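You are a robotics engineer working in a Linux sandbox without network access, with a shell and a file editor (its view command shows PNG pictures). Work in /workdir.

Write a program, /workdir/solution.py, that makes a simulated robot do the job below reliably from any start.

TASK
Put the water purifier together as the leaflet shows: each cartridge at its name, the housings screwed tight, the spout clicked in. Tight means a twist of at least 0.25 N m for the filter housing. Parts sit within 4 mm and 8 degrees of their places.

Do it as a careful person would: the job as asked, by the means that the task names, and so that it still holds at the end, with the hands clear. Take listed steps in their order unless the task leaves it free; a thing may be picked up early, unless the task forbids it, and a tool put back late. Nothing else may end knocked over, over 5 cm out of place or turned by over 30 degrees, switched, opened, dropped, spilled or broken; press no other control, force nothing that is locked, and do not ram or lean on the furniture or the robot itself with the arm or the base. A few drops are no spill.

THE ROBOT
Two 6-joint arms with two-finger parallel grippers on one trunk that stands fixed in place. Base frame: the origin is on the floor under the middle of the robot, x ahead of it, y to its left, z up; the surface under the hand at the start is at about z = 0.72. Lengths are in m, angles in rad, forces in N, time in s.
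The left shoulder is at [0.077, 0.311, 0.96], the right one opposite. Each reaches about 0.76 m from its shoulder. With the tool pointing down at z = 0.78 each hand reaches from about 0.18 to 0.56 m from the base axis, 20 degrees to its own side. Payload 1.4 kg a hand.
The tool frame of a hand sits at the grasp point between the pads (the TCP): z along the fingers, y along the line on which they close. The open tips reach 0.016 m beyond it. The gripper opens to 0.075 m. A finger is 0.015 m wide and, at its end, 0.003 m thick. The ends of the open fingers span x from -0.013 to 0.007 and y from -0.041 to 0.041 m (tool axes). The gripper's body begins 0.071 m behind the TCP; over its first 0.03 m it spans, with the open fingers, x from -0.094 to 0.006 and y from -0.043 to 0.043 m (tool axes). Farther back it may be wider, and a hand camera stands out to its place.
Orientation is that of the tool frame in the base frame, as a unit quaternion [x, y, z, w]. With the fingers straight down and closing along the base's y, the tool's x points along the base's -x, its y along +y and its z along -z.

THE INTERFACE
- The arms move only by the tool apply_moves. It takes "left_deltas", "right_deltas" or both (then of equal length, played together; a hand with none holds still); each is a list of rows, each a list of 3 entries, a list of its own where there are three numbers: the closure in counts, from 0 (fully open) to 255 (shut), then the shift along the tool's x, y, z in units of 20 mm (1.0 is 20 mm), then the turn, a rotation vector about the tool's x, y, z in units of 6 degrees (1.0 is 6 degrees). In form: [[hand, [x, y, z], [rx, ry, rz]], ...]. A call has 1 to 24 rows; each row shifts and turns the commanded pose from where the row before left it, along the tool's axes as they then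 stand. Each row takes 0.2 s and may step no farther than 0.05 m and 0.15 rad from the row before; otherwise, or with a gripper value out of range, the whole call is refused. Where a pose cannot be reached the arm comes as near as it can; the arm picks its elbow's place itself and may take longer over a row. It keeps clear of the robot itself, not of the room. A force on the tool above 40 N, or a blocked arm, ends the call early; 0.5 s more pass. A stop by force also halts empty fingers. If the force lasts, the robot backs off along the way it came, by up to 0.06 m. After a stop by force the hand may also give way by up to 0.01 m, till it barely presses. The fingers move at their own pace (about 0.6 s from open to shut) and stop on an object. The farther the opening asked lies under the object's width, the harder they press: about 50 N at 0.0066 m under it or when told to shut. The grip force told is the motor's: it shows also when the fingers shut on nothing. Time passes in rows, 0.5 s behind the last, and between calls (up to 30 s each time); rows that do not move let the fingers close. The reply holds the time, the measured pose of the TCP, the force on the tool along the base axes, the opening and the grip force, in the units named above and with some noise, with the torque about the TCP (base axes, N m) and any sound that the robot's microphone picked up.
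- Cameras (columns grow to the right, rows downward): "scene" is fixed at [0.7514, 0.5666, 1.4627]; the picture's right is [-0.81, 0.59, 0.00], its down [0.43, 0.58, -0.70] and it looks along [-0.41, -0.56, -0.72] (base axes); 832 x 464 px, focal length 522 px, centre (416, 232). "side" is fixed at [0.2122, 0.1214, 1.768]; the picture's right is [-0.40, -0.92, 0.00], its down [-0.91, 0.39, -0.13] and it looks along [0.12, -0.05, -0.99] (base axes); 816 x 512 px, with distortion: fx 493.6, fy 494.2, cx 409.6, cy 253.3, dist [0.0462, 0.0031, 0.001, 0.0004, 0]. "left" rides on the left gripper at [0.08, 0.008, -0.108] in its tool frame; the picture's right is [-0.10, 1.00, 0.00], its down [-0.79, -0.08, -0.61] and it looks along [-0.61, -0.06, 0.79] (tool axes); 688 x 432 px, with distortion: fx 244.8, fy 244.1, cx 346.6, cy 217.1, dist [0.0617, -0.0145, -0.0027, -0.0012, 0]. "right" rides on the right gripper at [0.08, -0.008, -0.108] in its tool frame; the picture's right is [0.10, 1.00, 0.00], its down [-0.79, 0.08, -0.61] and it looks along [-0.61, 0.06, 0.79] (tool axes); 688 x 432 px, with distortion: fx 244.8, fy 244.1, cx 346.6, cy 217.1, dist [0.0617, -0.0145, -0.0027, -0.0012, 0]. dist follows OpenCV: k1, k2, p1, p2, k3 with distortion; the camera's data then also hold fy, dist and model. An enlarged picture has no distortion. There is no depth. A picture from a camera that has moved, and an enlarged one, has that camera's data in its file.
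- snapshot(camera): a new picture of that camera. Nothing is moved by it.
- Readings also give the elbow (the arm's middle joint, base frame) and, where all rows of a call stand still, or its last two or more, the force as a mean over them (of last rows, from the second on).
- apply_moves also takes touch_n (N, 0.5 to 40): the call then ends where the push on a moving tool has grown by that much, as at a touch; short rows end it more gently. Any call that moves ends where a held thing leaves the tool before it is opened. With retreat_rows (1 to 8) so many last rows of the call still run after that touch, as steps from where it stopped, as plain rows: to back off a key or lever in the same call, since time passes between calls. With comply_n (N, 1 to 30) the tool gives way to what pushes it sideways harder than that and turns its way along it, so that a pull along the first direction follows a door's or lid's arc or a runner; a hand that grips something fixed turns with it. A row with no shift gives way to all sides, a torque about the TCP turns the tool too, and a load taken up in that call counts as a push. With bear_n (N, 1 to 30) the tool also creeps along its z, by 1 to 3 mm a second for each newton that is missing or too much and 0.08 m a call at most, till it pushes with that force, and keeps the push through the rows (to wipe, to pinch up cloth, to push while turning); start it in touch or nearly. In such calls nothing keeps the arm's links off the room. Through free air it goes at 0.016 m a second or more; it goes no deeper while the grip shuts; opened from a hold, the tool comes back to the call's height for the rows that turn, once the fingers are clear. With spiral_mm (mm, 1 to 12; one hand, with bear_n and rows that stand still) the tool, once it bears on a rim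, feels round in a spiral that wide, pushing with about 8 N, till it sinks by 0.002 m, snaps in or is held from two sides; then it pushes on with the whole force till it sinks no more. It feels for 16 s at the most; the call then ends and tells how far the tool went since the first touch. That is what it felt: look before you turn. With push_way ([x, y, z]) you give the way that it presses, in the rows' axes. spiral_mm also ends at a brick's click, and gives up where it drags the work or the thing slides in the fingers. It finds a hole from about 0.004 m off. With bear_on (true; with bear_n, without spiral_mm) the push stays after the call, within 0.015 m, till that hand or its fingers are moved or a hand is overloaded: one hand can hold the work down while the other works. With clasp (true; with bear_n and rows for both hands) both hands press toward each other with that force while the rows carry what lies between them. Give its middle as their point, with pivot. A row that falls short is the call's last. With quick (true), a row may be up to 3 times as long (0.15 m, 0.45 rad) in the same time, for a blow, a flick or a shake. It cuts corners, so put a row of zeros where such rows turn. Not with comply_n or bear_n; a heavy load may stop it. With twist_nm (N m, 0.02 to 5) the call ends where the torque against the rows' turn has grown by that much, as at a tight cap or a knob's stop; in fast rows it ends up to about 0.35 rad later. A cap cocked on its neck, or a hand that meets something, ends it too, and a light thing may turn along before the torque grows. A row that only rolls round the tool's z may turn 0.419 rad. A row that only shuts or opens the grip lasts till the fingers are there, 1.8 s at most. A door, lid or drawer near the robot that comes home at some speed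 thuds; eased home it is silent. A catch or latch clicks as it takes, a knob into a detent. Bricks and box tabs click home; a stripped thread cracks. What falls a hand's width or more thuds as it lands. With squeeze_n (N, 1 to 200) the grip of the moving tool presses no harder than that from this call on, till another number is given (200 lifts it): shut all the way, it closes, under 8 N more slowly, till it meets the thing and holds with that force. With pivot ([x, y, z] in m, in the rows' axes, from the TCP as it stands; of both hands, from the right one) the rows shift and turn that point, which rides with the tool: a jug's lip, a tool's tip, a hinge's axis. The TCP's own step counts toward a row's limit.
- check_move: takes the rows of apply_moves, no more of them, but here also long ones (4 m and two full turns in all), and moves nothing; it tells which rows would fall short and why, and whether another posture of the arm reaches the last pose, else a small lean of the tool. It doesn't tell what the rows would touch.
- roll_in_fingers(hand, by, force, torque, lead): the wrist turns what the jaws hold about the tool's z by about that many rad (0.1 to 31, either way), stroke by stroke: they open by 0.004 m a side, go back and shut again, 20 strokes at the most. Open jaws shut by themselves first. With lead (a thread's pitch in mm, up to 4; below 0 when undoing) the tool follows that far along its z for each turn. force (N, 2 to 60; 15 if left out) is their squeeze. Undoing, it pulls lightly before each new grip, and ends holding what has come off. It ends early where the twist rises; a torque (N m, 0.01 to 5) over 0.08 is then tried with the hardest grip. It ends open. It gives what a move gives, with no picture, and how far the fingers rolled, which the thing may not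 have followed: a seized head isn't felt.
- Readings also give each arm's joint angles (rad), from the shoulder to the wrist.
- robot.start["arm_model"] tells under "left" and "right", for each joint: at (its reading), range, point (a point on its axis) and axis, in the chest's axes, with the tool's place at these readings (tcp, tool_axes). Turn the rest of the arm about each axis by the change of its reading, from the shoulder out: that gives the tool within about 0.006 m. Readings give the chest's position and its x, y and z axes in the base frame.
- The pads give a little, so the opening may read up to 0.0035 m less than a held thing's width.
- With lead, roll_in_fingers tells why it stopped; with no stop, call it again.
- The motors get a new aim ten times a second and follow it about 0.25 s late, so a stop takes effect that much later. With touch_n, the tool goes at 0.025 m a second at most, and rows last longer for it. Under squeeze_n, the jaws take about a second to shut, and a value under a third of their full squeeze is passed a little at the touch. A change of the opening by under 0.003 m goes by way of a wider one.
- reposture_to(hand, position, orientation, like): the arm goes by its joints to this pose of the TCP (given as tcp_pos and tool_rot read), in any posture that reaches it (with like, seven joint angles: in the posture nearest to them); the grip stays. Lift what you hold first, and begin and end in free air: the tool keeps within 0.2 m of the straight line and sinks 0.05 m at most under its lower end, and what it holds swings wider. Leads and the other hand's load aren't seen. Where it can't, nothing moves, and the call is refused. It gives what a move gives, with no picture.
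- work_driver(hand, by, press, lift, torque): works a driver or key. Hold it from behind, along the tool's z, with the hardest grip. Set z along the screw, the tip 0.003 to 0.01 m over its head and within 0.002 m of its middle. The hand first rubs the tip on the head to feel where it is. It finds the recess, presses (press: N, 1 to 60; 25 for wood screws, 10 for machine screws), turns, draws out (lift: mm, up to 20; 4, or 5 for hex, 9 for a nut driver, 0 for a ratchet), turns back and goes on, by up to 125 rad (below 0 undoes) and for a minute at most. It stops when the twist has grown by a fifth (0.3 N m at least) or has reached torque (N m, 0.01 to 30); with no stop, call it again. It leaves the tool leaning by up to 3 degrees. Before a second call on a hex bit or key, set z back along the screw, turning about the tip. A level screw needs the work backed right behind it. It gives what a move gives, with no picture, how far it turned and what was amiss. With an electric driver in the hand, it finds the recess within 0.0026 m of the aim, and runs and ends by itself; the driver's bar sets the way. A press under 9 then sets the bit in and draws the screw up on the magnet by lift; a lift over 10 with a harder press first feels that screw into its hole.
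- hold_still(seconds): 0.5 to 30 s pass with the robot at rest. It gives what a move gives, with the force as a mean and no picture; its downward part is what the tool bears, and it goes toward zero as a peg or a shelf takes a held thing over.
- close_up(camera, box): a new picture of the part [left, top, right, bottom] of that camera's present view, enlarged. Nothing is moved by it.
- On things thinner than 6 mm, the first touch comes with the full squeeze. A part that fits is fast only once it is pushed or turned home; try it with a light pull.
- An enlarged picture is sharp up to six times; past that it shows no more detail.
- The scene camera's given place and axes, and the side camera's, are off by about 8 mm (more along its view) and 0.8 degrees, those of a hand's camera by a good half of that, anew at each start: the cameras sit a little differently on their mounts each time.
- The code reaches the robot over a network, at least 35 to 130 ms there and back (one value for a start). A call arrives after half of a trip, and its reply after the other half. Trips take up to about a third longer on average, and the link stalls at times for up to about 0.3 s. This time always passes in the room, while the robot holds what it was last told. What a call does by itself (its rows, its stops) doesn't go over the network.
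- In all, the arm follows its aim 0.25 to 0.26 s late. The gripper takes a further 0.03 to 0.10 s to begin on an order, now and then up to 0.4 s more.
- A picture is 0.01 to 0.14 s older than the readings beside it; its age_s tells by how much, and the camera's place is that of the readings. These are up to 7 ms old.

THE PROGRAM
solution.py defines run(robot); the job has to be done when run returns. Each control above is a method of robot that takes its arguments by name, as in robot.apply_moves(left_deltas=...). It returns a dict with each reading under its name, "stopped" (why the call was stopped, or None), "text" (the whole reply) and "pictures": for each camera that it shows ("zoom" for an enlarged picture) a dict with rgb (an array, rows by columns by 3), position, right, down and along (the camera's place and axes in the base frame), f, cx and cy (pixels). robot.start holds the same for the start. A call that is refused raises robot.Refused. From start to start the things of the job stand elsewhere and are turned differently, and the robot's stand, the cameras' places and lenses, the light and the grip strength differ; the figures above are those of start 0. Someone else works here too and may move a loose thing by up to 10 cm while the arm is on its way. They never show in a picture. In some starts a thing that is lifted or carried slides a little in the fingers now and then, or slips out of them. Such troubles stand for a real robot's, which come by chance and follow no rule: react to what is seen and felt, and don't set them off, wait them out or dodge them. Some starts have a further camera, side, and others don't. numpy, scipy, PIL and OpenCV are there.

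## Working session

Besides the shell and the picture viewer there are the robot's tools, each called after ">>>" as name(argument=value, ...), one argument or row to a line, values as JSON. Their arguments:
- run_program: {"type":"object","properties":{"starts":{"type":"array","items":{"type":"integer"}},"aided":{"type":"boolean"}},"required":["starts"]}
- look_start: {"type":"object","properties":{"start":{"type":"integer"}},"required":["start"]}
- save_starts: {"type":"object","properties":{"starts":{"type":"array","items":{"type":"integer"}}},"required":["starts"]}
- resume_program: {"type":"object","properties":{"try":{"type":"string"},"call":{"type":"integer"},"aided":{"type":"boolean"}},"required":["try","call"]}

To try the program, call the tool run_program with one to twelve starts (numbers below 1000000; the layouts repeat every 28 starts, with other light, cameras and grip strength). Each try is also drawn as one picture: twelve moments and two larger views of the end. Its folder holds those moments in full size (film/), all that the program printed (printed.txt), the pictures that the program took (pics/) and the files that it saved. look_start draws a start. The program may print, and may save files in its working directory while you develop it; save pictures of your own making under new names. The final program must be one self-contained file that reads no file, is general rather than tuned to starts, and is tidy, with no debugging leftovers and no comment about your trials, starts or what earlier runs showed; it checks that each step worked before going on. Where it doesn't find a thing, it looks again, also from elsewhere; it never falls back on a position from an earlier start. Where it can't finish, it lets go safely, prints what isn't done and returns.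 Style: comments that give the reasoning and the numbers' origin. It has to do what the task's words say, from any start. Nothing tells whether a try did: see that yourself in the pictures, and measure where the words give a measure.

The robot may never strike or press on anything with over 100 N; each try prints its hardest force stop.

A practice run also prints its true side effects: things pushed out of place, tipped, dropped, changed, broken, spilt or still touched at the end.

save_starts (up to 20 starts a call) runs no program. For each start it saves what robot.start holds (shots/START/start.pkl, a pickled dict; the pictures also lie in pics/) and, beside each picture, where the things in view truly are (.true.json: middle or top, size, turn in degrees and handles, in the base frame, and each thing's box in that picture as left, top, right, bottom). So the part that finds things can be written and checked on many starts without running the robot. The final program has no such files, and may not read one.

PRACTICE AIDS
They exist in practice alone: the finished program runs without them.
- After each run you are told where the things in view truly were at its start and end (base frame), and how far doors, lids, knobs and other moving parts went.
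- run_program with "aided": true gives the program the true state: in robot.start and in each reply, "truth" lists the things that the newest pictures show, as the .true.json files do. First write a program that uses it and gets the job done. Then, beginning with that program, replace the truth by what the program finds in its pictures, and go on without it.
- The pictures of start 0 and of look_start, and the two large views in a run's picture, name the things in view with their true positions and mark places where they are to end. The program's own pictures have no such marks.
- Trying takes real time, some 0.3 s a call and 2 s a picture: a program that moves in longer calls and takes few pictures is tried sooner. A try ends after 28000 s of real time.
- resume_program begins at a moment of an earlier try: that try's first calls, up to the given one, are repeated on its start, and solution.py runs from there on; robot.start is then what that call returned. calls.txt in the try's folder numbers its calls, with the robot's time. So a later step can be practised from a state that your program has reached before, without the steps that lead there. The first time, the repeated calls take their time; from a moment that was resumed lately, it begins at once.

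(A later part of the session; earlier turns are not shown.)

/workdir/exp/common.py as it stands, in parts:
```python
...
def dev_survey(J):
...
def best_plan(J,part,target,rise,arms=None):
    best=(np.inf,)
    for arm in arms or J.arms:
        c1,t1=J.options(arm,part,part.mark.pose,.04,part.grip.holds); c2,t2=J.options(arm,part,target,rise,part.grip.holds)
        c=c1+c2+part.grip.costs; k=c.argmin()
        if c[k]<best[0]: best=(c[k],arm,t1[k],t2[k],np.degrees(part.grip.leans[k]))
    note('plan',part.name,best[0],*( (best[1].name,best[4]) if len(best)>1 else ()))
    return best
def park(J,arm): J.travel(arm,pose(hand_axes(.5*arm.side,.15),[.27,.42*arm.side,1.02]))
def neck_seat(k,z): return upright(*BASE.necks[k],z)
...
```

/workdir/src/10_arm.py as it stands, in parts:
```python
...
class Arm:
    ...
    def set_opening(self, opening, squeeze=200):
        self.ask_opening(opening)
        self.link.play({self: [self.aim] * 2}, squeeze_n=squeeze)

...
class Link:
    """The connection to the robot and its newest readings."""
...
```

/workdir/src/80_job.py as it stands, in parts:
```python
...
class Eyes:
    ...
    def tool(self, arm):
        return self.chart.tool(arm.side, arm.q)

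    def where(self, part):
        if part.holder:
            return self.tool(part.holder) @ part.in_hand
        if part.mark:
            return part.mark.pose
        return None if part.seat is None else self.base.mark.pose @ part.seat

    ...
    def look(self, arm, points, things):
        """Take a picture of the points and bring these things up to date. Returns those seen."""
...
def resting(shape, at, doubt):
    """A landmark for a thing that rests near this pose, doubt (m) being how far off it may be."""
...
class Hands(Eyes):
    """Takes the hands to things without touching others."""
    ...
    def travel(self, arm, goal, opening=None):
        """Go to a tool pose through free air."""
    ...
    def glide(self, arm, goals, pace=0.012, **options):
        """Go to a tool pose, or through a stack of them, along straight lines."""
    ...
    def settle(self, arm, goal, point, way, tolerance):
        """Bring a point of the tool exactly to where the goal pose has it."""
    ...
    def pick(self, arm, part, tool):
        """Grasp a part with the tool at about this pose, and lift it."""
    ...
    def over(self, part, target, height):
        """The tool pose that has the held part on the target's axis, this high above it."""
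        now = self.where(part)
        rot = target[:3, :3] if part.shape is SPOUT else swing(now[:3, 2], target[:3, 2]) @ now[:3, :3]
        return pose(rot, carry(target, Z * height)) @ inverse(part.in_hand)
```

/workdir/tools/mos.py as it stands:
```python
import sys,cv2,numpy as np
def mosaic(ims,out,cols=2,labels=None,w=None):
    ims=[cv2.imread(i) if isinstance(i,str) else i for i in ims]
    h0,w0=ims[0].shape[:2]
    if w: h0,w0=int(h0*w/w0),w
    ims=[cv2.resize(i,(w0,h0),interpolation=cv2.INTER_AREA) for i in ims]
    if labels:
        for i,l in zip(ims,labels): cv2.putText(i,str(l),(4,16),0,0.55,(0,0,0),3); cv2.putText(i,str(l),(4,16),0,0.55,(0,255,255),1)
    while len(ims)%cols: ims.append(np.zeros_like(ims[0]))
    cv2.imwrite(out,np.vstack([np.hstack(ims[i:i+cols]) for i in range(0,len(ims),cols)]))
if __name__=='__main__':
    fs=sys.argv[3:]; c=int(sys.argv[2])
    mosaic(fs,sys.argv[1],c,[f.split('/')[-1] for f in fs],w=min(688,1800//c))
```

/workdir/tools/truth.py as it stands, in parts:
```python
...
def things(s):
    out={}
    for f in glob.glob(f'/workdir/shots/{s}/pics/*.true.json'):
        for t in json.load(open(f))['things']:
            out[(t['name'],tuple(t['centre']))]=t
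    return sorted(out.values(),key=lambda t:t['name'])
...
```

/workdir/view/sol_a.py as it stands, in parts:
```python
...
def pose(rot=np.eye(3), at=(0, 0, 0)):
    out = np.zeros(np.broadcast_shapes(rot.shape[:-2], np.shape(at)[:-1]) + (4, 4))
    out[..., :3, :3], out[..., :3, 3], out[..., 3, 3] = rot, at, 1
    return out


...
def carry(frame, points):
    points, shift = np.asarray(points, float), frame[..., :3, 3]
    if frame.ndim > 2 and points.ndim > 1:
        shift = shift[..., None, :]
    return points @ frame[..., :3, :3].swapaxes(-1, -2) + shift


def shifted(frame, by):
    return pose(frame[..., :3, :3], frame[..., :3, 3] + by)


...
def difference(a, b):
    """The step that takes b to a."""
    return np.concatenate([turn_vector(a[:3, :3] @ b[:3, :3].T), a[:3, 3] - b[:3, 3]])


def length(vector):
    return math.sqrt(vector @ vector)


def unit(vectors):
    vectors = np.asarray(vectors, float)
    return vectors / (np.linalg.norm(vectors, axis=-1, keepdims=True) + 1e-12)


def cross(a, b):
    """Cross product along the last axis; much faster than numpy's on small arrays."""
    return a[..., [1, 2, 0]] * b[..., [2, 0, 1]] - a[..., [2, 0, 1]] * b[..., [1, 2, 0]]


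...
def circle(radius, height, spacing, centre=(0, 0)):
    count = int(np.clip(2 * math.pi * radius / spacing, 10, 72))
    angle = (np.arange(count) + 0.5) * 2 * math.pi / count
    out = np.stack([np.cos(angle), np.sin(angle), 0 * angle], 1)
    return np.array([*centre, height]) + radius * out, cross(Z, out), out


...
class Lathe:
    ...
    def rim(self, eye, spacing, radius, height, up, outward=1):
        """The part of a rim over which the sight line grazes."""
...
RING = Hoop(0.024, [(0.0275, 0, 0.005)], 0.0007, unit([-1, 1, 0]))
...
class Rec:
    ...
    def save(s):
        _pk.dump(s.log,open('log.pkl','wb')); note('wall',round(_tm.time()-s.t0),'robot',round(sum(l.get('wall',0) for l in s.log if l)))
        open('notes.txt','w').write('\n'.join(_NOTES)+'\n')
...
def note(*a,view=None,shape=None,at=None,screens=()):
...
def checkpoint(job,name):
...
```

```bash
cd /workdir && cat src/80_job.py exp/common.py exp/p2.py tools/harness.py tools/mk.sh tools/off.py
```

```text
# ---------------------------------------------------------------- seeing

class Eyes:
    """Keeps track of where the base and the parts are."""

    def __init__(self, link):
        self.link, self.chart = link, Map()
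        self.arms = [Arm(link, name) for name in SIDE]
        self.lenses = {arm: View(arm, link.readings["pictures"][arm.name]) for arm in self.arms}
        self.base = Part("base", BASE)
        self.parts = [Part("seal ring", RING, RING_GRIP) for _ in range(3)]
        self.parts += [Part(name + " cartridge", shape, CARTRIDGE_GRIP) for name, shape in CARTRIDGES.items()]
        self.parts += [Part("end plug", PLUG, PLUG_GRIP) for _ in range(3)]
        self.parts += [Part("housing", HOUSING, HOUSING_GRIP) for _ in range(3)]
        self.parts.append(Part("spout", SPOUT, SPOUT_GRIP))
        self.fixtures = []

    def tool(self, arm):
        return self.chart.tool(arm.side, arm.q)

    def where(self, part):
        if part.holder:
            return self.tool(part.holder) @ part.in_hand
        if part.mark:
            return part.mark.pose
        return None if part.seat is None else self.base.mark.pose @ part.seat

    def known(self, *but):
        """The things whose place is known, with their poses."""
        placed = [(part, self.where(part)) for part in [self.base] + self.parts if part not in but]
        return [(part, at) for part, at in placed if at is not None]

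    def picture(self, arm, points=None):
        """An enlarged picture that takes in these points of the room, or all but the lens's rim."""
        lens = self.lenses[arm]
        size, middle = lens.size * 0.884, lens.size * [0.5, 0.442]
        if points is not None:
            pixels = lens.pixels(carry(inverse(self.tool(arm) @ self.chart.on_hand(lens)), points))
            low, high = np.clip(pixels.min(0) - 12, 0, lens.size), np.clip(pixels.max(0) + 12, 0, lens.size)
            size = lens.size * np.clip(((high - low) / lens.size).max(), 0.3, 0.884)
            middle = np.clip((low + high) / 2, size / 2, lens.size - size / 2)
        box = [int(edge) for edge in (*(middle - size / 2), *(middle + size / 2))]
        view = View(arm, self.link.call("close_up", camera=arm.name, box=box)["pictures"]["zoom"])
        view.hide_hand(inverse(self.chart.on_hand(view)), 0.0015 if self.chart.fingers else 0.007)
        return view

    def screens(self, view, *but):
        back = inverse(self.chart.camera(view))
        return [screen for part, at in self.known(*but) for screen in part.shape.screens(back @ at)]

    def sight(self, view, part, at, spread, slip=0.004):
        """Fit a part near the pose where it is expected in the camera frame, or return None."""
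        screens = self.screens(view, part)
        fits = []
        for start in (at, view.slide(part.shape, at, slip + 0.003, screens)[0]):
            fit = view.fit(part.shape, start, spread, screens)
            if fit and fit.count >= 14:
                fits.append(fit)
                if fit.support > 0.85:
                    break
        best = max(fits, key=lambda fit: fit.support, default=None)
        return best if best and best.support > 0.55 else None

    def observe(self, view, part):
        """Add what the view shows of a thing that lies about; if it has moved, start it afresh."""
        mark = part.mark
        at, spread = self.chart.expect(view, mark.pose, mark.spread)
        _, loose = self.chart.expect(view, mark.pose, mark.spread + spread_of(0.03, 0.003))
        sighting = self.sight(view, part, at, loose)
        note("observe", part.name, sighting and (round(sighting.support, 2), sighting.count), view=view,
             shape=part.shape, at=sighting.pose if sighting else at, screens=self.screens(view, part))
        if sighting is None:
            return False
        misfit = sighting.misfit(at)
        surprise = math.sqrt(misfit @ np.linalg.solve(sighting.root @ spread @ sighting.root.T + np.eye(6), misfit))
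        note("  surprise", round(surprise, 1), "shift", (sighting.pose[:3, 3] - at[:3, 3]) * 1e3)
        if surprise > 6:
            part.mark = resting(part.shape, mark.pose, 0.01)
        self.chart.add(view, part.mark, sighting)
        return True

    def observe_held(self, view, part):
        on_hand = self.chart.on_hand(view)
        into = both(on_hand[:3, :3].T)
        # The pads fix the part's axis between them; along them it may slide and pivot.
        pivot = lever_effect(part.in_hand[:3, 3] - part.grip.pad)
        spread = into @ pivot @ spread_of([0.01, 0.06, 0.02], [0.002, 0.0006, 0.002]) @ pivot.T @ into.T
        sighting = None
        for pivoted in (0, 0.12, -0.12, 0.25, -0.25):
            at = inverse(on_hand) @ pose(about_y(pivoted), part.grip.pad) @ shifted(part.in_hand, -part.grip.pad)
            fit = self.sight(view, part, at, spread)
            if fit and (sighting is None or fit.support > sighting.support):
                sighting = fit
            if sighting and sighting.support > 0.8:
                break
        note("held", part.name, sighting and (round(sighting.support, 2), sighting.count,
             difference(on_hand @ sighting.pose, part.in_hand) * 1e3), view=view,
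             shape=part.shape, at=sighting.pose if sighting else at, screens=self.screens(view, part))
        if sighting:
            part.in_hand = on_hand @ sighting.pose
        return sighting is not None

    def look(self, arm, points, things):
        """Take a picture of the points and bring these things up to date. Returns those seen."""
        view = self.picture(arm, points)
        seen = [part for part in things if part.holder and self.observe_held(view, part)]
        seen += [part for part in things if part.mark and self.observe(view, part)]
        if view.sightings:
            self.chart.solve()
        view.forget()
        return seen


def resting(shape, at, doubt):
    """A landmark for a thing that rests near this pose, doubt (m) being how far off it may be."""
    if shape is BASE:
        return Landmark(upright(at[0, 3], at[1, 3], TABLE, heading(at[:3, 0])),
                        spread_of([0.0005, 0.0005, 0.2], [doubt, doubt, 0.0002]))
    if at[2, 2] > 0.98:
        return Landmark(pose(swing(at[:3, 2], Z) @ at[:3, :3], at[:3, 3]),
                        spread_of([0.015, 0.015, 0.2], [doubt, doubt, 0.004]))
    return Landmark(at, spread_of(0.1, [doubt, doubt, 0.005]))


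def corners(shape, at, margin=0.0):
    """Points that span a shape."""
    balls = moved_balls(at, shape.balls())
    return np.vstack([balls[:, :3] + way * (balls[:, 3:] + margin) for way in np.vstack([np.eye(3), -np.eye(3)])])


# ---------------------------------------------------------------- moving

class Hands(Eyes):
    """Takes the hands to things without touching others."""

    def obstacles(self, arm, *but):
        blocks = self.fixtures + [one for part, at in self.known(*but) if part.holder is not arm
                                  for one in part.shape.blocks(at)]
        for other in self.arms:
            if other is not arm:
                centres, radii = arm_balls(self.chart, other.side, other.q, np.array([[-0.02, 0, -0.03, 0.065],
                                                                                     [-0.005, 0, -0.11, 0.1]]))
                blocks += [block(pose(at=at), 0, 0, -radius, radius, radius) for at, radius in zip(centres, radii)]
        return blocks

    def held_by(self, arm):
        return next((part for part in self.parts if part.holder is arm), None)

    def clearance(self, arm, q, on_tool, blocks):
        """Least gap for each of a stack of joint readings; the boards count as a floor."""
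        centres, radii = arm_balls(self.chart, arm.side, q, on_tool)
        floor = np.full(len(radii), TABLE + 0.024)
        floor[:2 * len(FINGER_BALLS)] = floor[2 * len(FINGER_BALLS) + len(BODY_BALLS):] = TABLE
        least = np.minimum(gaps(centres, radii, blocks), centres[..., 2] - radii - floor).min(-1)
        return np.minimum(least, gaps(centres[..., :-4, :], radii[:-4], TRUNK).min(-1))

    def travel(self, arm, goal, opening=None):
        """Go to a tool pose through free air."""
        held = self.held_by(arm)
        on_tool = hand_balls(max(arm.opening, opening or 0))
        if held:
            on_tool = np.vstack([on_tool, moved_balls(held.in_hand, held.shape.balls())])
        blocks = self.obstacles(arm)
        way = find_way(lambda q: self.clearance(arm, q, on_tool, blocks), arm.q, self.chart.joints(arm.side, goal))
        note("travel", arm.name, len(way), goal[:3, 3])
        if opening is not None:
            arm.ask_opening(opening)
        arm.follow(way, rest=2)

    def glide(self, arm, goals, pace=0.012, **options):
        """Go to a tool pose, or through a stack of them, along straight lines."""
        tools = [self.tool(arm)]
        for goal in np.reshape(goals, (-1, 4, 4)):
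            start, step = tools[-1], difference(goal, tools[-1])
            count = 1 + int(max(length(step[3:]) / 0.02, length(step[:3]) / 0.1))
            tools += [nudged(start, step * (k + 1) / count) for k in range(count)]
        path = self.chart.joints(arm.side, np.array(tools[1:]))
        if leeway(path).min() < 0:
            raise Trouble("a place is out of reach")
        arm.follow(list(path), pace, **options)

    def settle(self, arm, goal, point, way, tolerance):
        """Bring a point of the tool exactly to where the goal pose has it."""
        q = self.chart.joints(arm.side, goal)
        before = carry(self.tool(arm), point) - carry(goal, point)
        calls = len(self.link.robot.log)
        arm.settle(q, point, way, tolerance)
        note("settle", before * 1e3, "->", (carry(self.tool(arm), point) - carry(goal, point)) * 1e3,
             np.degrees(difference(self.tool(arm), goal)[:3]), len(self.link.robot.log) - calls)

    def options(self, arm, part, at, rise, holds):
        """For each hold, the cost and the tool pose of the best way to have the part at this pose:
        the open hand must get there along its fingers, and the part straight up by rise."""
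        spins = SPINS[:1] if part.shape is SPOUT else SPINS
        tools = at @ spins @ holds[:, None]
        back = tools[..., :3, 2] * -part.grip.stand_off
        q = self.chart.joints(arm.side, np.array([shifted(tools, by) for by in (
            0, back / 2, back, Z * rise / 2, Z * rise)]))
        room, gap = leeway(q).min(0), np.zeros(tools.shape[:2])
        near = room > 0.07
        if near.any():
            on_tool = hand_balls(part.grip.width + 0.008)
            # What the part goes onto is no wider than the part, so it is not in the fingers' way.
            blocks = [(frame, sizes) for frame, sizes in self.obstacles(arm, part)
                      if sizes[0] or length((frame - at)[:2, 3]) > 0.008]
            gap[near] = self.clearance(arm, q[:, near], on_tool, blocks).min(0)
        costs = ease(room, gap) + (0.25 * (q[..., 4] - math.pi / 2) ** 2 + 0.03 * q[..., 5] ** 2).max(0)
        best = costs.argmin(1)
        return costs.min(1), tools[np.arange(len(holds)), best]

    def pick(self, arm, part, tool):
        """Grasp a part with the tool at about this pose, and lift it."""
        grip = part.grip
        hold = inverse(part.mark.pose) @ tool
        self.travel(arm, tool @ pose(at=-Z * grip.stand_off), grip.width + 0.016)
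        if part not in self.look(arm, corners(part.shape, part.mark.pose, 0.03), [part]):
            raise Trouble(f"the {part.name} is not where it was")
        tool = part.mark.pose @ hold
        self.glide(arm, tool @ pose(at=-Z * 0.012))
        self.glide(arm, tool, 0.004, rest=2)
        self.settle(arm, tool, np.zeros(3), tool[:3, 2], 0.001)
        arm.set_opening(0, grip.squeeze)
        note("gripped", arm.opening, arm.reading("finger_force"), difference(self.tool(arm), tool) * 1e3)
        if abs(arm.opening - grip.width + 0.001) > 0.0035:
            raise Trouble(f"the fingers missed the {part.name}")
        part.in_hand = inverse(self.tool(arm)) @ part.mark.pose
        part.holder, part.mark = arm, None
        part.in_hand[1, 3] -= carry(part.in_hand, Z * hold[2, 3])[1]
        self.glide(arm, shifted(self.tool(arm), Z * 0.04))

    def over(self, part, target, height):
        """The tool pose that has the held part on the target's axis, this high above it."""
        now = self.where(part)
        rot = target[:3, :3] if part.shape is SPOUT else swing(now[:3, 2], target[:3, 2]) @ now[:3, :3]
        return pose(rot, carry(target, Z * height)) @ inverse(part.in_hand)


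def survey_poses(side):
    out=[]
    for az,r,z,tilt,yaw in ((25,.27,1.01,6,0),(0,.22,1.01,3,0),(-5,.40,1.0,12,-65),(-40,.27,1.01,5,0),(-35,.42,1.0,14,70)):
        a=math.radians(az)*side
        p=shoulder(side)*[1,1,0]+[r*math.cos(a),r*math.sin(a),z]
        R=about_z(a)@about_y(-math.radians(tilt))@hand_axes(math.radians(yaw)*side)
        out.append(backward(side,pose(R,p)))
    return out if side>0 else out[::-1]
def dev_survey(J):
    import copy
    link=J.link; arms=J.arms; M=J.chart; P={a:survey_poses(a.side) for a in arms}; V=[]; T=list(link.readings['truth'])
    for k in range(5):
        paths={a:[P[a][k]] for a in arms}
        if k==0:
            for a in arms: paths[a].insert(0,a.q-[0,.17,0,-.1,0,0])
        aims={a:a.lead(paths[a],.04) for a in arms}
        link.play({a:v+v[-1:]*2 for a,v in aims.items()})
        V+=[J.picture(a) for a in arms]
    for side in (1,-1):
        own=[v for v in V if v.arm.side==side]; v=own[0]; m=copy.copy(v); m.image=np.mean([u.image for u in own],0); m.blurs={}
        F=Fingers(v.opening); s=m.fit(F,m.slide(F,inverse(v.mount),.012)[0],spread_of(.005,.008)); M.fingers[side]=(m,s)
        for u in own: u.hide_hand(s.pose,.0015)
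    for v in V:
        s=search_base(v,M.camera(v))
        if s:
            if J.base.mark is None: J.base.mark=resting(BASE,M.camera(v)@s.pose,1)
            M.add(v,J.base.mark,s)
    M.solve(3)
    b=[t for t in T if 'base' in t['name']][0]; G=J.base.mark.pose@inverse(upright(*b['centre'][:2],TABLE,np.radians(b['yaw'])))
    for t in T:
        p=next((p for p in J.parts if p.name in t['name'] and not p.mark and 'board' not in t['name']),None)
        if p and t['tilt']<10:
            c=np.array(t['centre']); yaw=np.radians(t['yaw'])
            if p.shape is SPOUT: c=c+about_z(yaw)@Y*.0255
            p.mark=resting(p.shape,G@upright(c[0],c[1],t['foot_top_z'][0],yaw),.003)
    for v in V:
        for p in J.parts:
            if p.mark and v.shows(v.pixels(carry(inverse(M.camera(v))@p.mark.pose,p.shape.middle))): J.observe(v,p)
        v.forget()
    M.solve(2)
    for p in J.parts:
        if p.mark: note(p.name,(inverse(G)@p.mark.pose)[:3,3],p.mark.pose[:3,2])
    J.G=G
def best_plan(J,part,target,rise,arms=None):
    best=(np.inf,)
    for arm in arms or J.arms:
        c1,t1=J.options(arm,part,part.mark.pose,.04,part.grip.holds); c2,t2=J.options(arm,part,target,rise,part.grip.holds)
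        c=c1+c2+part.grip.costs; k=c.argmin()
        if c[k]<best[0]: best=(c[k],arm,t1[k],t2[k],np.degrees(part.grip.leans[k]))
    note('plan',part.name,best[0],*( (best[1].name,best[4]) if len(best)>1 else ()))
    return best
def park(J,arm): J.travel(arm,pose(hand_axes(.5*arm.side,.15),[.27,.42*arm.side,1.02]))
def neck_seat(k,z): return upright(*BASE.necks[k],z)
def hover(J,arm,part,target,h,n=2,also=()):
    for i in range(n):
        goal=J.over(part,target(),h)
        if length(difference(goal,J.tool(arm))[3:])>.004: J.glide(arm,goal,.008,rest=2)
        J.settle(arm,goal,part.in_hand[:3,3],Z,.0004)
        J.look(arm,np.vstack([corners(part.shape,J.where(part),.01),carry(target(),circle(.09,0,1)[0])]),[part,J.base,*also])
        e=inverse(target())@J.where(part); note('HOVER',e[:3,3]*1e3,'tilt',np.degrees(e[:2,2]))
        if math.hypot(*e[:2,3])<.0005: break
def state(J,arm,part,target,what):
    e=inverse(target)@J.where(part); note(what,e[:3,3]*1e3,'tilt',np.degrees(e[:2,2]),'F',np.array(arm.reading('wrist_force')),'open',arm.opening)
def release(J,arm,part,at):
    arm.relax(); arm.set_opening(part.grip.width+.012); part.holder=None; part.mark=resting(part.shape,at,.003)
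    J.glide(arm,J.tool(arm)@pose(at=-Z*part.grip.stand_off),.008,rest=2)
    J.look(arm,np.vstack([corners(part.shape,at,.01),carry(at,circle(.09,0,1)[0])]),[J.base,part])
    e=inverse(J.base.mark.pose)@part.mark.pose; note('RESULT',part.name,e[:3,3]*1e3,'tilt',np.degrees(e[:2,2]))

def trial(J,arm,part,target,entry,off,down,pace=.002,also=(),force=None):
    "one insertion try with a deliberate offset (x towards the camera, y along the fingers' line)"
    t=J.tool(arm); ax=unit(t[:3,0]*[1,1,0]); ay=cross(Z,ax); d=(off[0]*ax+off[1]*ay)*1e-3
    tg=lambda:shifted(target(),d)
    goal=J.over(part,tg(),entry); J.glide(arm,goal,.006,rest=2); J.settle(arm,goal,part.in_hand[:3,3],Z,.0004)
    old=part.in_hand
    J.look(arm,np.vstack([corners(part.shape,J.where(part),.01),carry(target(),circle(.07,0,1)[0])]),[part,J.base,*also])
    goal=J.over(part,tg(),entry); J.settle(arm,goal,part.in_hand[:3,3],Z,.0004)
    def rel(): e=J.where(part)[:3,3]-target()[:3,3]; return np.array([e@ax,e@ay,e[2]])*1e3
    a=rel(); J.glide(arm,J.over(part,tg(),down),pace,rest=2,force=force); b=rel()
    note('TRIAL',off,'pivoted',np.degrees(difference(part.in_hand,old)[1]),'from',a,'to',b,'F',np.array(arm.reading('wrist_force')))
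def hook(J,arm,part,rim,r,steps,d=np.zeros(3)):
    level=J.over(part,rim,0); ax=unit(level[:3,0]*[1,1,0]); ay=cross(Z,ax); low=rim[:3,3]+ax*r
    return np.array([pose(turn(ay*np.radians(t)),low+d+(ax*u+Z*w)*1e-3)@shifted(level,-low) for t,u,w in steps])
def run(robot):
    J=restore('/workdir/runs/015_start10/ck_survey.pkl',robot); robot=J.link.robot
    try:
        k=1; part=J.parts[k]; target=lambda:J.base.mark.pose@neck_seat(k,.03)
        c,arm,t1,t2,_=best_plan(J,part,shifted(target(),Z*.003),.05,J.arms[:1])
        J.pick(arm,part,t1); J.travel(arm,shifted(t2,Z*.03)); J.look(arm,None,[part,J.base])
        rim=lambda:J.base.mark.pose@neck_seat(k,.0431)
        t=J.tool(arm); ax=unit(t[:3,0]*[1,1,0]); ay=cross(Z,ax)
        def rel(): e=J.where(part)[:3,3]-target()[:3,3]; return np.array([e@ax,e@ay,e[2]])*1e3
        for off in [(0,0,0),(0,0,0),(0,1.5,0),(0,-1.5,0),(1.5,0,0),(-1.5,0,0),(0,0,1.5),(0,0,-1.5),(0,0,0),(0,2.5,0)]:
            d=(off[0]*ax+off[1]*ay+off[2]*Z)*1e-3
            J.glide(arm,hook(J,arm,part,rim(),.024,[(10,3.5,3)],d),.006,rest=2); old=part.in_hand
            J.look(arm,np.vstack([corners(part.shape,J.where(part),.01),carry(target(),circle(.07,0,1)[0])]),[part,J.base])
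            G=hook(J,arm,part,rim(),.024,[(10,3.5,3),(10,3.5,-3),(10,-2,-3),(3,-3,-4),(0,-3,-6),(0,-2,-11)],d)
            J.settle(arm,G[0],part.in_hand[:3,3],Z,.0008); a=rel()
            J.glide(arm,G[1:],.002,rest=2); b=rel()
            note('TRIAL',off,'pivoted',np.degrees(difference(part.in_hand,old)[1]),'from',a,'to',b,'F',np.array(arm.reading('wrist_force')))
            J.glide(arm,J.over(part,target(),.022),.003)
    finally: robot.save()
# ---- development harness (not part of the final program)
import pickle as _pk, time as _tm, io as _io, os as _os
np.set_printoptions(precision=2,suppress=True,linewidth=200)
def _strip(r):
    r=dict(r)
    if r.get('pictures'): r['pictures']={k:{a:b for a,b in c.items() if a!='rgb'} for k,c in r['pictures'].items()}
    return r
_REC=[None]; _NOTES=[]
class Rec:
    def __init__(s,robot,skip=0):
        s._r=robot; s.start=robot.start; s.Refused=robot.Refused; s.log=[None]*skip+[dict(n=skip,name='start',res=_strip(robot.start))]; s.t0=_tm.time(); _REC[0]=s
    def __getattr__(s,name):
        if name.startswith('_'): raise AttributeError(name)
        def f(**k):
            t=_tm.time()
            try: r=getattr(s._r,name)(**k)
            except s.Refused as e:
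                s.log.append(dict(n=len(s.log),name=name,args=k,refused=str(e))); raise
            s.log.append(dict(n=len(s.log),name=name,args=k,res=_strip(r),wall=_tm.time()-t,t=t-s.t0))
            if r.get('stopped'): note('STOPPED',name,r['stopped'])
            if 'heard' in r.get('text','') or 'sound' in r.get('text',''): note('SOUND',[l for l in r['text'].split('\n') if 'heard' in l or 'sound' in l])
            return r
        return f
    def save(s):
        _pk.dump(s.log,open('log.pkl','wb')); note('wall',round(_tm.time()-s.t0),'robot',round(sum(l.get('wall',0) for l in s.log if l)))
        open('notes.txt','w').write('\n'.join(_NOTES)+'\n')
def _fmt(a):
    if isinstance(a,(tuple,list)): return '('+' '.join(map(_fmt,a))+')'
    if isinstance(a,(float,np.floating)): return '%.4g'%a
    if isinstance(a,np.ndarray): return np.array2string(a,precision=3 if abs(a).max(initial=0)<1 else 1,suppress_small=True).replace('\n','')
    return str(a)
def note(*a,view=None,shape=None,at=None,screens=()):
    n=len(_REC[0].log)-1 if _REC[0] else 0
    _NOTES.append('%d '%n+' '.join(map(_fmt,a)))
    if not _REC[0]: print(_NOTES[-1])
    if view is not None and _REC[0]:
        if not hasattr(view,'dbg'): view.dbg=np.clip(np.exp(view.image[...,::-1])-12,0,255).astype(np.uint8).copy(); view.dbgn=n
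        own,px,ac,st=view.outline(shape,at,screens)
        if len(px):
            off,ok=view.find_edges(px,ac,st,2); ok&=abs(off)<1.2
            for p,k in zip(px,ok): cv2.circle(view.dbg,tuple((p*8).round().astype(int).tolist()),8,(0,255,0) if k else (255,0,255),-1,cv2.LINE_AA,3)
        cv2.imwrite('fit_%04d.jpg'%view.dbgn,view.dbg)
def _named(): return {k:v for k,v in globals().items() if isinstance(v,type) and v.__module__==Rec.__module__ or isinstance(v,(Lathe,Base,Grip))}|{'C'+k:v for k,v in CARTRIDGES.items()}
def checkpoint(job,name):
    names={id(v):k for k,v in _named().items()}; link=job.link
    class P(_pk.Pickler):
        def persistent_id(s,o):
            if o is link: return 'LINK'
            if isinstance(o,np.ndarray) and o.size>50000: return 'NONE'
            return names.get(id(o))
    n=len(_REC[0].log)-1
    with open('ck_%s.pkl'%name,'wb') as f: P(f).dump((job,n))
    note('CHECKPOINT',name,n)
def restore(path,robot):
    link=Link(robot); named=_named()|{'LINK':link,'NONE':None}
    class U(_pk.Unpickler):
        def persistent_load(s,k): return named[k]
    job,n=U(open(path,'rb')).load(); link.robot=Rec(robot,n) if hasattr(robot,'apply_moves') else robot
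    return job
#!/bin/sh
cd /workdir; cat src/*.py tools/harness.py exp/common.py exp/$1.py > solution.py; python3 -m py_compile solution.py
import sys,glob,pickle,os,numpy as np,cv2,types,importlib.util
sys.path.insert(0,'/workdir/tools')
from mos import mosaic
from truth import things
_src=''.join(open(f).read() for f in sorted(glob.glob('/workdir/src/*.py')))+open('/workdir/tools/harness.py').read()+open('/workdir/exp/common.py').read()
_f='/workdir/view/sol_%s.py'%os.path.basename(sys.argv[0]).replace('.py','').replace('-','x'); open(_f,'w').write(_src); exec(compile(_src,_f,'exec'),globals())
def getlog(run): return pickle.load(open(f'/workdir/runs/{run}/log.pkl','rb'))
def state_at(run,n):
    return next(l['res'] for l in getlog(run)[n::-1] if l and 'time_s' in l.get('res',{}))
def offline(run,name):
    r=types.SimpleNamespace(start=None,log=[]); J=restore(f'/workdir/runs/{run}/ck_{name}.pkl',r)
    n=int([l for l in open(f'/workdir/runs/{run}/notes.txt') if 'CHECKPOINT '+name+' ' in l][0].split()[0]); J.link.readings=state_at(run,n); return J
def zooms(run):
    "call number -> picture dict"
    L=getlog(run); E=[l for l in L if l and l['name']=='close_up' and 'res' in l]
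    fs=sorted(glob.glob(f'/workdir/runs/{run}/pics/*_zoom.png'),key=lambda f:int(f.split('/')[-1].split('_')[0]))[-len(E):]
    return {e['n']:(e,f) for e,f in zip(E,fs)}
class FakeArm:
    def __init__(s,st,h): s.side=SIDE[h]; s.name=h; s.link=s; s.readings=st
    reading=Arm.reading; q=Arm.q; opening=Arm.opening
def oldview(run,n,J=None,_c={}):
    if run not in _c: _c[run]=zooms(run),getlog(run)
    e,f=_c[run][0][n]; c=dict(e['res']['pictures']['zoom']); c['rgb']=cv2.imread(f)[...,::-1].copy()
    st=next(l['res'] for l in _c[run][1][n::-1] if l and 'time_s' in l.get('res',{}))
    v=View(FakeArm(st,e['args']['camera']),c); v.hide_hand(inverse(J.chart.on_hand(v) if J else v.mount),.0015 if J else .007); return v
def draw(v,items,sc=1):
    im=cv2.resize(np.clip(np.exp(v.image[...,::-1])-12,0,255).astype(np.uint8),None,fx=sc,fy=sc,interpolation=cv2.INTER_CUBIC).copy()
    for shape,at,*bl in items:
        own,px,ac,st=v.outline(shape,at,bl[0] if bl else ())
        if len(px)==0: continue
        off,ok=v.find_edges(px,ac,st,2); ok&=abs(off)<1.2
        for p,k in zip((px+.5)*sc-.5,ok): cv2.circle(im,tuple((p*8).round().astype(int).tolist()),8,(0,255,0) if k else (255,0,255),-1,cv2.LINE_AA,3)
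    return im
def crop(v,items,at,r,size=400):
    u=v.pixels(at); k=r*v.f/at[2]; sc=int(np.clip(round(size/2/k),1,6)); im=draw(v,items,sc)
    return cv2.resize(cv2.getRectSubPix(im,(int(2*k*sc),)*2,tuple(map(float,(u+.5)*sc))),(size,size),interpolation=cv2.INTER_AREA)
```

```bash
cd /workdir && ls runs; grep -hE "RESULT|HOVER|held|gripped" runs/016_start10/notes.txt; cat exp/p1.py; cat tools/geo.py; ls runs/016_start10 | head -40
```

```text
002_start0
004_start0
005_start35
005_start63
005_start7
006_start0
007_start7
008_start7
009_start7
010_start7
011_start0
011_start1
011_start10
011_start11
011_start2
011_start3
011_start4
011_start5
011_start6
011_start7
011_start8
011_start9
012_start7
013_start1
013_start4
014_start0
015_start10
016_start10
017_start10
018_start10
27 gripped 0.0548 10.8 [ 0.3 -2.8 -0.2  0.1 -1.1  0. ]
30 held seal ring (0.96 116 [ 1.   6.  -4.9  0.5  0.8  0.3])
38 held seal ring (0.98 126 [ -5.3 -77.9   6.9  -0.   -0.4  -0.4])
38 HOVER [-0.4 -0.9 18. ] tilt [-4.2 -0.6]
45 held seal ring (0.96 123 [-1.7 -3.1  2.1  0.1 -0.1  0.6])
45 HOVER [-1.7 -1.3 16.4] tilt [ 0.001 -0.354]
49 held seal ring (0.98 126 [ 0.1  2.5 -0.3  0.1  0.1 -0.4])
49 HOVER [-0.5 -0.  17.5] tilt [-0.106 -0.215]
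51 held seal ring (0.98 59 [ 0.5  7.3 -0.9  0.2  0.1  0.2])
55 RESULT seal ring [-99.9   7.3  31.6] tilt [0.344 0.28 ]
60 gripped 0.0549 12.1 [-2.  -6.7  0.8  2.1 -0.2  0.7]
63 held seal ring (0.96 123 [-0.2  2.9 -0.5  0.3  0.7  0.3])
71 held seal ring (0.98 127 [ 0.3 -3.8 -0.4 -0.4 -0.  -0.4])
71 HOVER [ 1.1 -2.3 18.5] tilt [-0.509  0.033]
75 held seal ring (0.98 126 [-0.101 -0.47   0.606  0.494 -0.372 -0.164])
75 HOVER [-0.  -0.5 16.1] tilt [-0.047 -0.028]
81 held seal ring (0.97 125 [ 0.3 -1.  -0.4 -0.1 -0.  -0.1])
81 HOVER [-0.1  0.1 16.7] tilt [-0.06  -0.013]
83 held seal ring None
87 RESULT seal ring [-12.6   8.   37.8] tilt [10.7  0.3]
92 gripped 0.0544 9.9 [-0.7 -4.3  0.3  1.5 -0.3 -0.5]
95 held seal ring (0.96 119 [ 19.1  -2.  -29.5  -0.5   0.4   0.4])
103 held seal ring (0.98 125 [ 2.5 -1.6 -3.6  0.1 -0.  -0.5])
103 HOVER [-0.4 -1.7 17.4] tilt [0.043 0.292]
107 held seal ring (0.98 124 [ 1.5  2.3 -2.7  0.2  0.2 -0.3])
107 HOVER [ 0.4  0.2 17.7] tilt [-0.062  0.244]
109 held seal ring (1 53 [-0.5 -1.3  0.8  0.5 -0.1 -0. ])
113 RESULT seal ring [69.2  8.5 31.4] tilt [-0.123  0.084]
def run(robot):
    J=restore('/workdir/runs/015_start10/ck_survey.pkl',robot); robot=J.link.robot
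    try:
        for k in range(3):
            part=J.parts[k]; target=lambda:J.base.mark.pose@neck_seat(k,.03)
            c,arm,t1,t2,_=best_plan(J,part,shifted(target(),Z*.003),.05,J.arms[:1])
            J.pick(arm,part,t1)
            J.travel(arm,shifted(t2,Z*.045))
            J.look(arm,None,[part,J.base])
            hover(J,arm,part,target,.017,3)
            J.glide(arm,J.over(part,target(),.002),.002,rest=2); state(J,arm,part,target(),'DOWN')
            J.look(arm,carry(target(),circle(.09,0,1)[0]),[part,J.base]); state(J,arm,part,target(),'DOWN')
            release(J,arm,part,target())
        checkpoint(J,'rings')
    finally: robot.save()
from fing import *
def axis_pose(mid,axis,shape):
    z=unit(axis); x=unit(np.cross(z,[.3,.5,.8])); R=np.array([x,np.cross(z,x),z]).T
    return pose(R,np.array(mid)-R@shape.middle)
def nominal(v): return forward(v.arm.side,v.q)[0]@v.mount
def lock(v,shape,cands,reach=.025):
    best=[]
    for T in cands:
        at=inverse(nominal(v))@T
        for sc in(.94,1,1.06):
            a,s=v.slide(shape,shifted(at,carry(at,shape.middle)*(sc-1)),reach); best.append((s,a))
    fits=[v.fit(shape,a,spread_of(.15,.02),reaches=(20,14,9,7,5,4,3)) for s,a in sorted(best,key=lambda b:-b[0])[:4]]
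    return max([f for f in fits if f],key=lambda f:f.support).pose
def refine(items,make,p0,sd,rounds=4,reach=5):
    p=np.array(p0,float); sd=np.array(sd)
    for it in range(rounds):
        sh=make(p); obs=[]
        for v,at in items:
            own,px,ac,st=v.outline(sh,at,()); off,ok=v.find_edges(px,ac,st,reach); obs.append((own[ok],(px+off[:,None]*ac)[ok],ac[ok]))
        from scipy.spatial import cKDTree
        J=[];r=[];n=len(p)
        for k,((v,at),(own,tg,ac)) in enumerate(zip(items,obs)):
            f=lambda o,a=at:((v.pixels(carry(a,o))-tg)*ac).sum(1)
            j=np.zeros((len(own),n+6*len(items))); r0=f(own)
            for i in range(n):
                d=p.copy(); d[i]+=2e-5; o2=v.outline(make(d),at,())[0]; dist,ix=cKDTree(o2).query(own); j[:,i]=np.where(dist<1e-4,(f(o2[ix])-r0)/2e-5,0)
            for i in range(6): j[:,n+6*k+i]=(f(own,nudged(at,np.eye(6)[i]*1e-5))-r0)/1e-5
            J.append(j); r.append(r0)
        J=np.vstack(J); r=np.concatenate(r); P=np.diag(np.concatenate([1/sd**2,np.tile([1/.1**2]*3+[1/.02**2]*3,len(items))])); dx=np.zeros(J.shape[1])
        for _ in range(5):
            w=1/(1+((r+J@dx)/1.0)**2); dx=-np.linalg.solve(J.T*w@J+P,J.T*w@r+P[:,:n]@(p-p0))
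        p+=dx[:n]
        for k,x in enumerate(items): x[1]=nudged(x[1],dx[n+6*k:n+6*k+6])
    print('p',np.round(p*1e3,2),'med',np.median(abs(r+J@dx)).round(2)); return make(p)
def byfile(run,*ns):
    L,E=load(run); return [view(e) for e in E if int(e['file'].split('/')[-1][:3]) in ns]
calls.txt
ck_rings.pkl
film
film.png
fit_0018.jpg
fit_0030.jpg
fit_0038.jpg
fit_0045.jpg
fit_0049.jpg
fit_0051.jpg
fit_0055.jpg
fit_0057.jpg
fit_0063.jpg
fit_0071.jpg
fit_0075.jpg
fit_0081.jpg
fit_0083.jpg
fit_0087.jpg
fit_0089.jpg
fit_0095.jpg
fit_0103.jpg
fit_0107.jpg
fit_0109.jpg
fit_0113.jpg
log.pkl
notes.txt
pics
printed.txt
solution.py
```

```bash
cd /workdir && python3 tools/mos.py view/m.png 2 runs/016_start10/fit_0049.jpg runs/016_start10/fit_0055.jpg runs/016_start10/fit_0087.jpg runs/016_start10/fit_0113.jpg; cat tools/truth.py; python3 -c "
import sys; sys.path.insert(0,'tools')
from truth import things
import json
for t in things(0): print({k:v for k,v in t.items() if k not in ('box',)})
" | cut -c1-330; tail -30 runs/016_start10/printed.txt
```

```text
import json,glob,pickle,numpy as np
def things(s):
    out={}
    for f in glob.glob(f'/workdir/shots/{s}/pics/*.true.json'):
        for t in json.load(open(f))['things']:
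            out[(t['name'],tuple(t['centre']))]=t
    return sorted(out.values(),key=lambda t:t['name'])
def start(s): return pickle.load(open(f'/workdir/shots/{s}/start.pkl','rb'))
{'name': 'carbon cartridge', 'centre': [0.482, 0.387, 0.778], 'size': [0.035, 0.035, 0.1], 'yaw': -22.0, 'tilt': 0, 'foot_top_z': [0.728, 0.828]}
{'name': 'end plug', 'centre': [0.236, 0.099, 0.733], 'size': [0.028, 0.028, 0.027], 'yaw': -8.0, 'tilt': 0, 'foot_top_z': [0.72, 0.747]}
{'name': 'end plug', 'centre': [0.568, 0.024, 0.733], 'size': [0.028, 0.028, 0.027], 'yaw': -44.0, 'tilt': 0, 'foot_top_z': [0.72, 0.747]}
{'name': 'end plug', 'centre': [0.477, 0.115, 0.733], 'size': [0.028, 0.028, 0.027], 'yaw': -111.0, 'tilt': 0, 'foot_top_z': [0.72, 0.747]}
{'name': 'filter housing', 'centre': [0.33, -0.253, 0.794], 'size': [0.054, 0.054, 0.132], 'yaw': -94.0, 'tilt': 0, 'foot_top_z': [0.728, 0.86]}
{'name': 'filter housing', 'centre': [0.435, -0.271, 0.794], 'size': [0.054, 0.054, 0.132], 'yaw': -74.0, 'tilt': 0, 'foot_top_z': [0.728, 0.86]}
{'name': 'filter housing', 'centre': [0.592, -0.192, 0.786], 'size': [0.054, 0.054, 0.132], 'yaw': -177.0, 'tilt': 0, 'foot_top_z': [0.72, 0.852]}
{'name': 'housing board', 'centre': [0.417, -0.299, 0.736], 'size': [0.18, 0.27, 0.032], 'yaw': -94.0, 'tilt': 0, 'foot_top_z': [0.72, 0.752]}
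{'name': 'mineral cartridge', 'centre': [0.265, 0.344, 0.77], 'size': [0.035, 0.035, 0.1], 'yaw': -43.0, 'tilt': 0, 'foot_top_z': [0.72, 0.82]}
{'name': 'purifier base', 'centre': [0.357, -0.06, 0.745], 'size': [0.28, 0.11, 0.05], 'yaw': 26.0, 'tilt': 0, 'foot_top_z': [0.72, 0.77]}
{'name': 'purifier spout', 'centre': [0.315, -0.342, 0.834], 'size': [0.018, 0.069, 0.201], 'yaw': -94.0, 'tilt': 1, 'foot_top_z': [0.733, 0.936]}
{'name': 'seal ring', 'centre': [0.363, 0.251, 0.738], 'size': [0.055, 0.055, 0.005], 'yaw': -95.0, 'tilt': 0, 'foot_top_z': [0.736, 0.741]}
{'name': 'seal ring', 'centre': [0.453, 0.243, 0.738], 'size': [0.055, 0.055, 0.005], 'yaw': -95.0, 'tilt': 0, 'foot_top_z': [0.736, 0.741]}
{'name': 'seal ring', 'centre': [0.542, 0.235, 0.738], 'size': [0.055, 0.055, 0.005], 'yaw': -95.0, 'tilt': 0, 'foot_top_z': [0.736, 0.741]}
{'name': 'sediment cartridge', 'centre': [0.405, 0.445, 0.77], 'size': [0.035, 0.035, 0.1], 'yaw': -48.0, 'tilt': 0, 'foot_top_z': [0.72, 0.82]}
{'name': 'side rail', 'centre': [0.44, 0.611, 0.742], 'size': [0.314, 0.022, 0.012], 'yaw': 0.0, 'tilt': 0, 'foot_top_z': [0.736, 0.748]}
```

View /workdir/view/m.png

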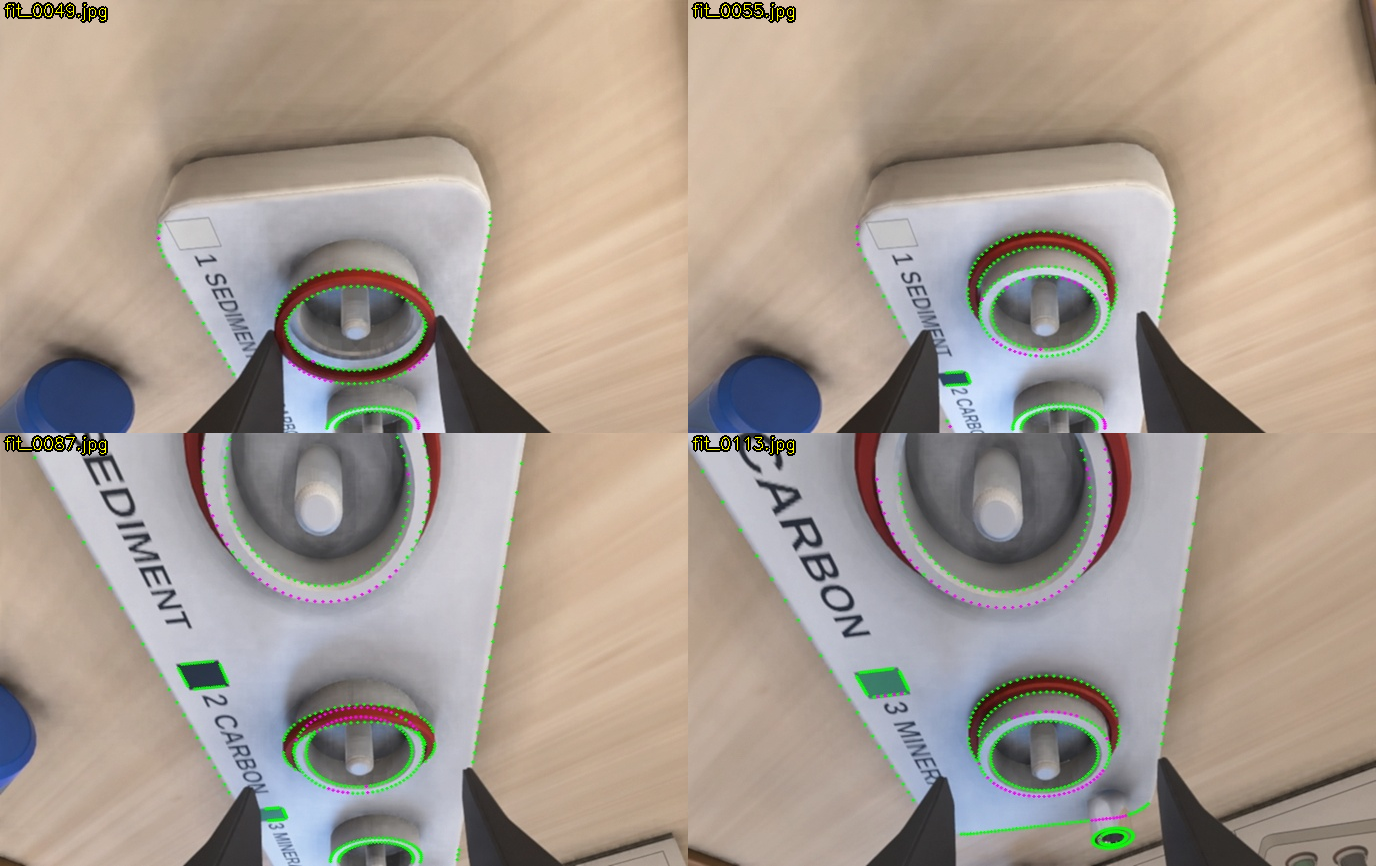

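```bash
cd /workdir && sed -i 's/0.3, 0.884)/0.22, 0.884)/' src/80_job.py && cat >> exp/common.py <<'E'
def frame_of(J,arm):
    t=J.tool(arm); ax=unit(t[:3,0]*[1,1,0]); return np.array([ax,cross(Z,ax),Z])
def align(J,arm,part,target,h,tol,tries=5,also=(),off=(0,0)):
    F=frame_of(J,arm); d=(off[0]*F[0]+off[1]*F[1])*1e-3
    for i in range(tries):
        goal=J.over(part,shifted(target(),d),h)
        if length(difference(goal,J.tool(arm))[3:])>.004: J.glide(arm,goal,.006,rest=2)
        J.settle(arm,goal,part.in_hand[:3,3],Z,tol*.7)
        J.look(arm,np.vstack([carry(target(),circle(.034,z,1)[0]) for z in (-.005,h+.012)]),[part,J.base,*also])
        e=F@(J.where(part)[:3,3]-target()[:3,3]); note('ALIGN',e*1e3,'tilt',np.degrees(F[:2]@J.where(part)[:3,2]))
        if math.hypot(*(e[:2]-np.array(off)*1e-3))<tol and abs(e[2]-h)<.0022: break
    return e
def begin(robot):
    robot=Rec(robot); J=Hands(Link(robot)); dev_survey(J)
    for a in J.arms: park(J,a)
    return robot,J
def fetch(J,part,target,rise,above):
    c,arm,t1,t2,lean=best_plan(J,part,target,rise)
    if getattr(J,'busy',arm) is not arm: park(J,J.busy)
    J.busy=arm
    J.pick(arm,part,t1); J.travel(arm,shifted(t2,Z*above)); J.look(arm,None,[part,J.base]); return arm
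E
cat > exp/p3.py <<'E'
def run(robot):
    robot,J=begin(robot)
    try:
        checkpoint(J,'survey')
        for k in range(3):
            part=J.parts[k]; seat=lambda:J.base.mark.pose@neck_seat(k,.03); rim=lambda:J.base.mark.pose@neck_seat(k,.0431)
            if best_plan(J,part,shifted(rim(),Z*.002),.04)[0]>99: continue
            arm=fetch(J,part,shifted(rim(),Z*.002),.04,.025)
            e=align(J,arm,part,rim,.0025,.00025); F=frame_of(J,arm)
            arm.set_opening(.064); part.holder=None; part.mark=resting(RING,seat(),.003)
            J.look(arm,np.vstack([carry(rim(),circle(.034,z,1)[0]) for z in (-.015,.012)]),[J.base,part])
            note('DROP',k,e*1e3,'->',F@(part.mark.pose[:3,3]-seat()[:3,3])*1e3,np.degrees(F[:2]@part.mark.pose[:3,2]))
            J.glide(arm,J.tool(arm)@pose(at=-Z*.03),.01)
        checkpoint(J,'rings')
    finally: robot.save()
E
tools/mk.sh p3
```

```text
(no output)
```

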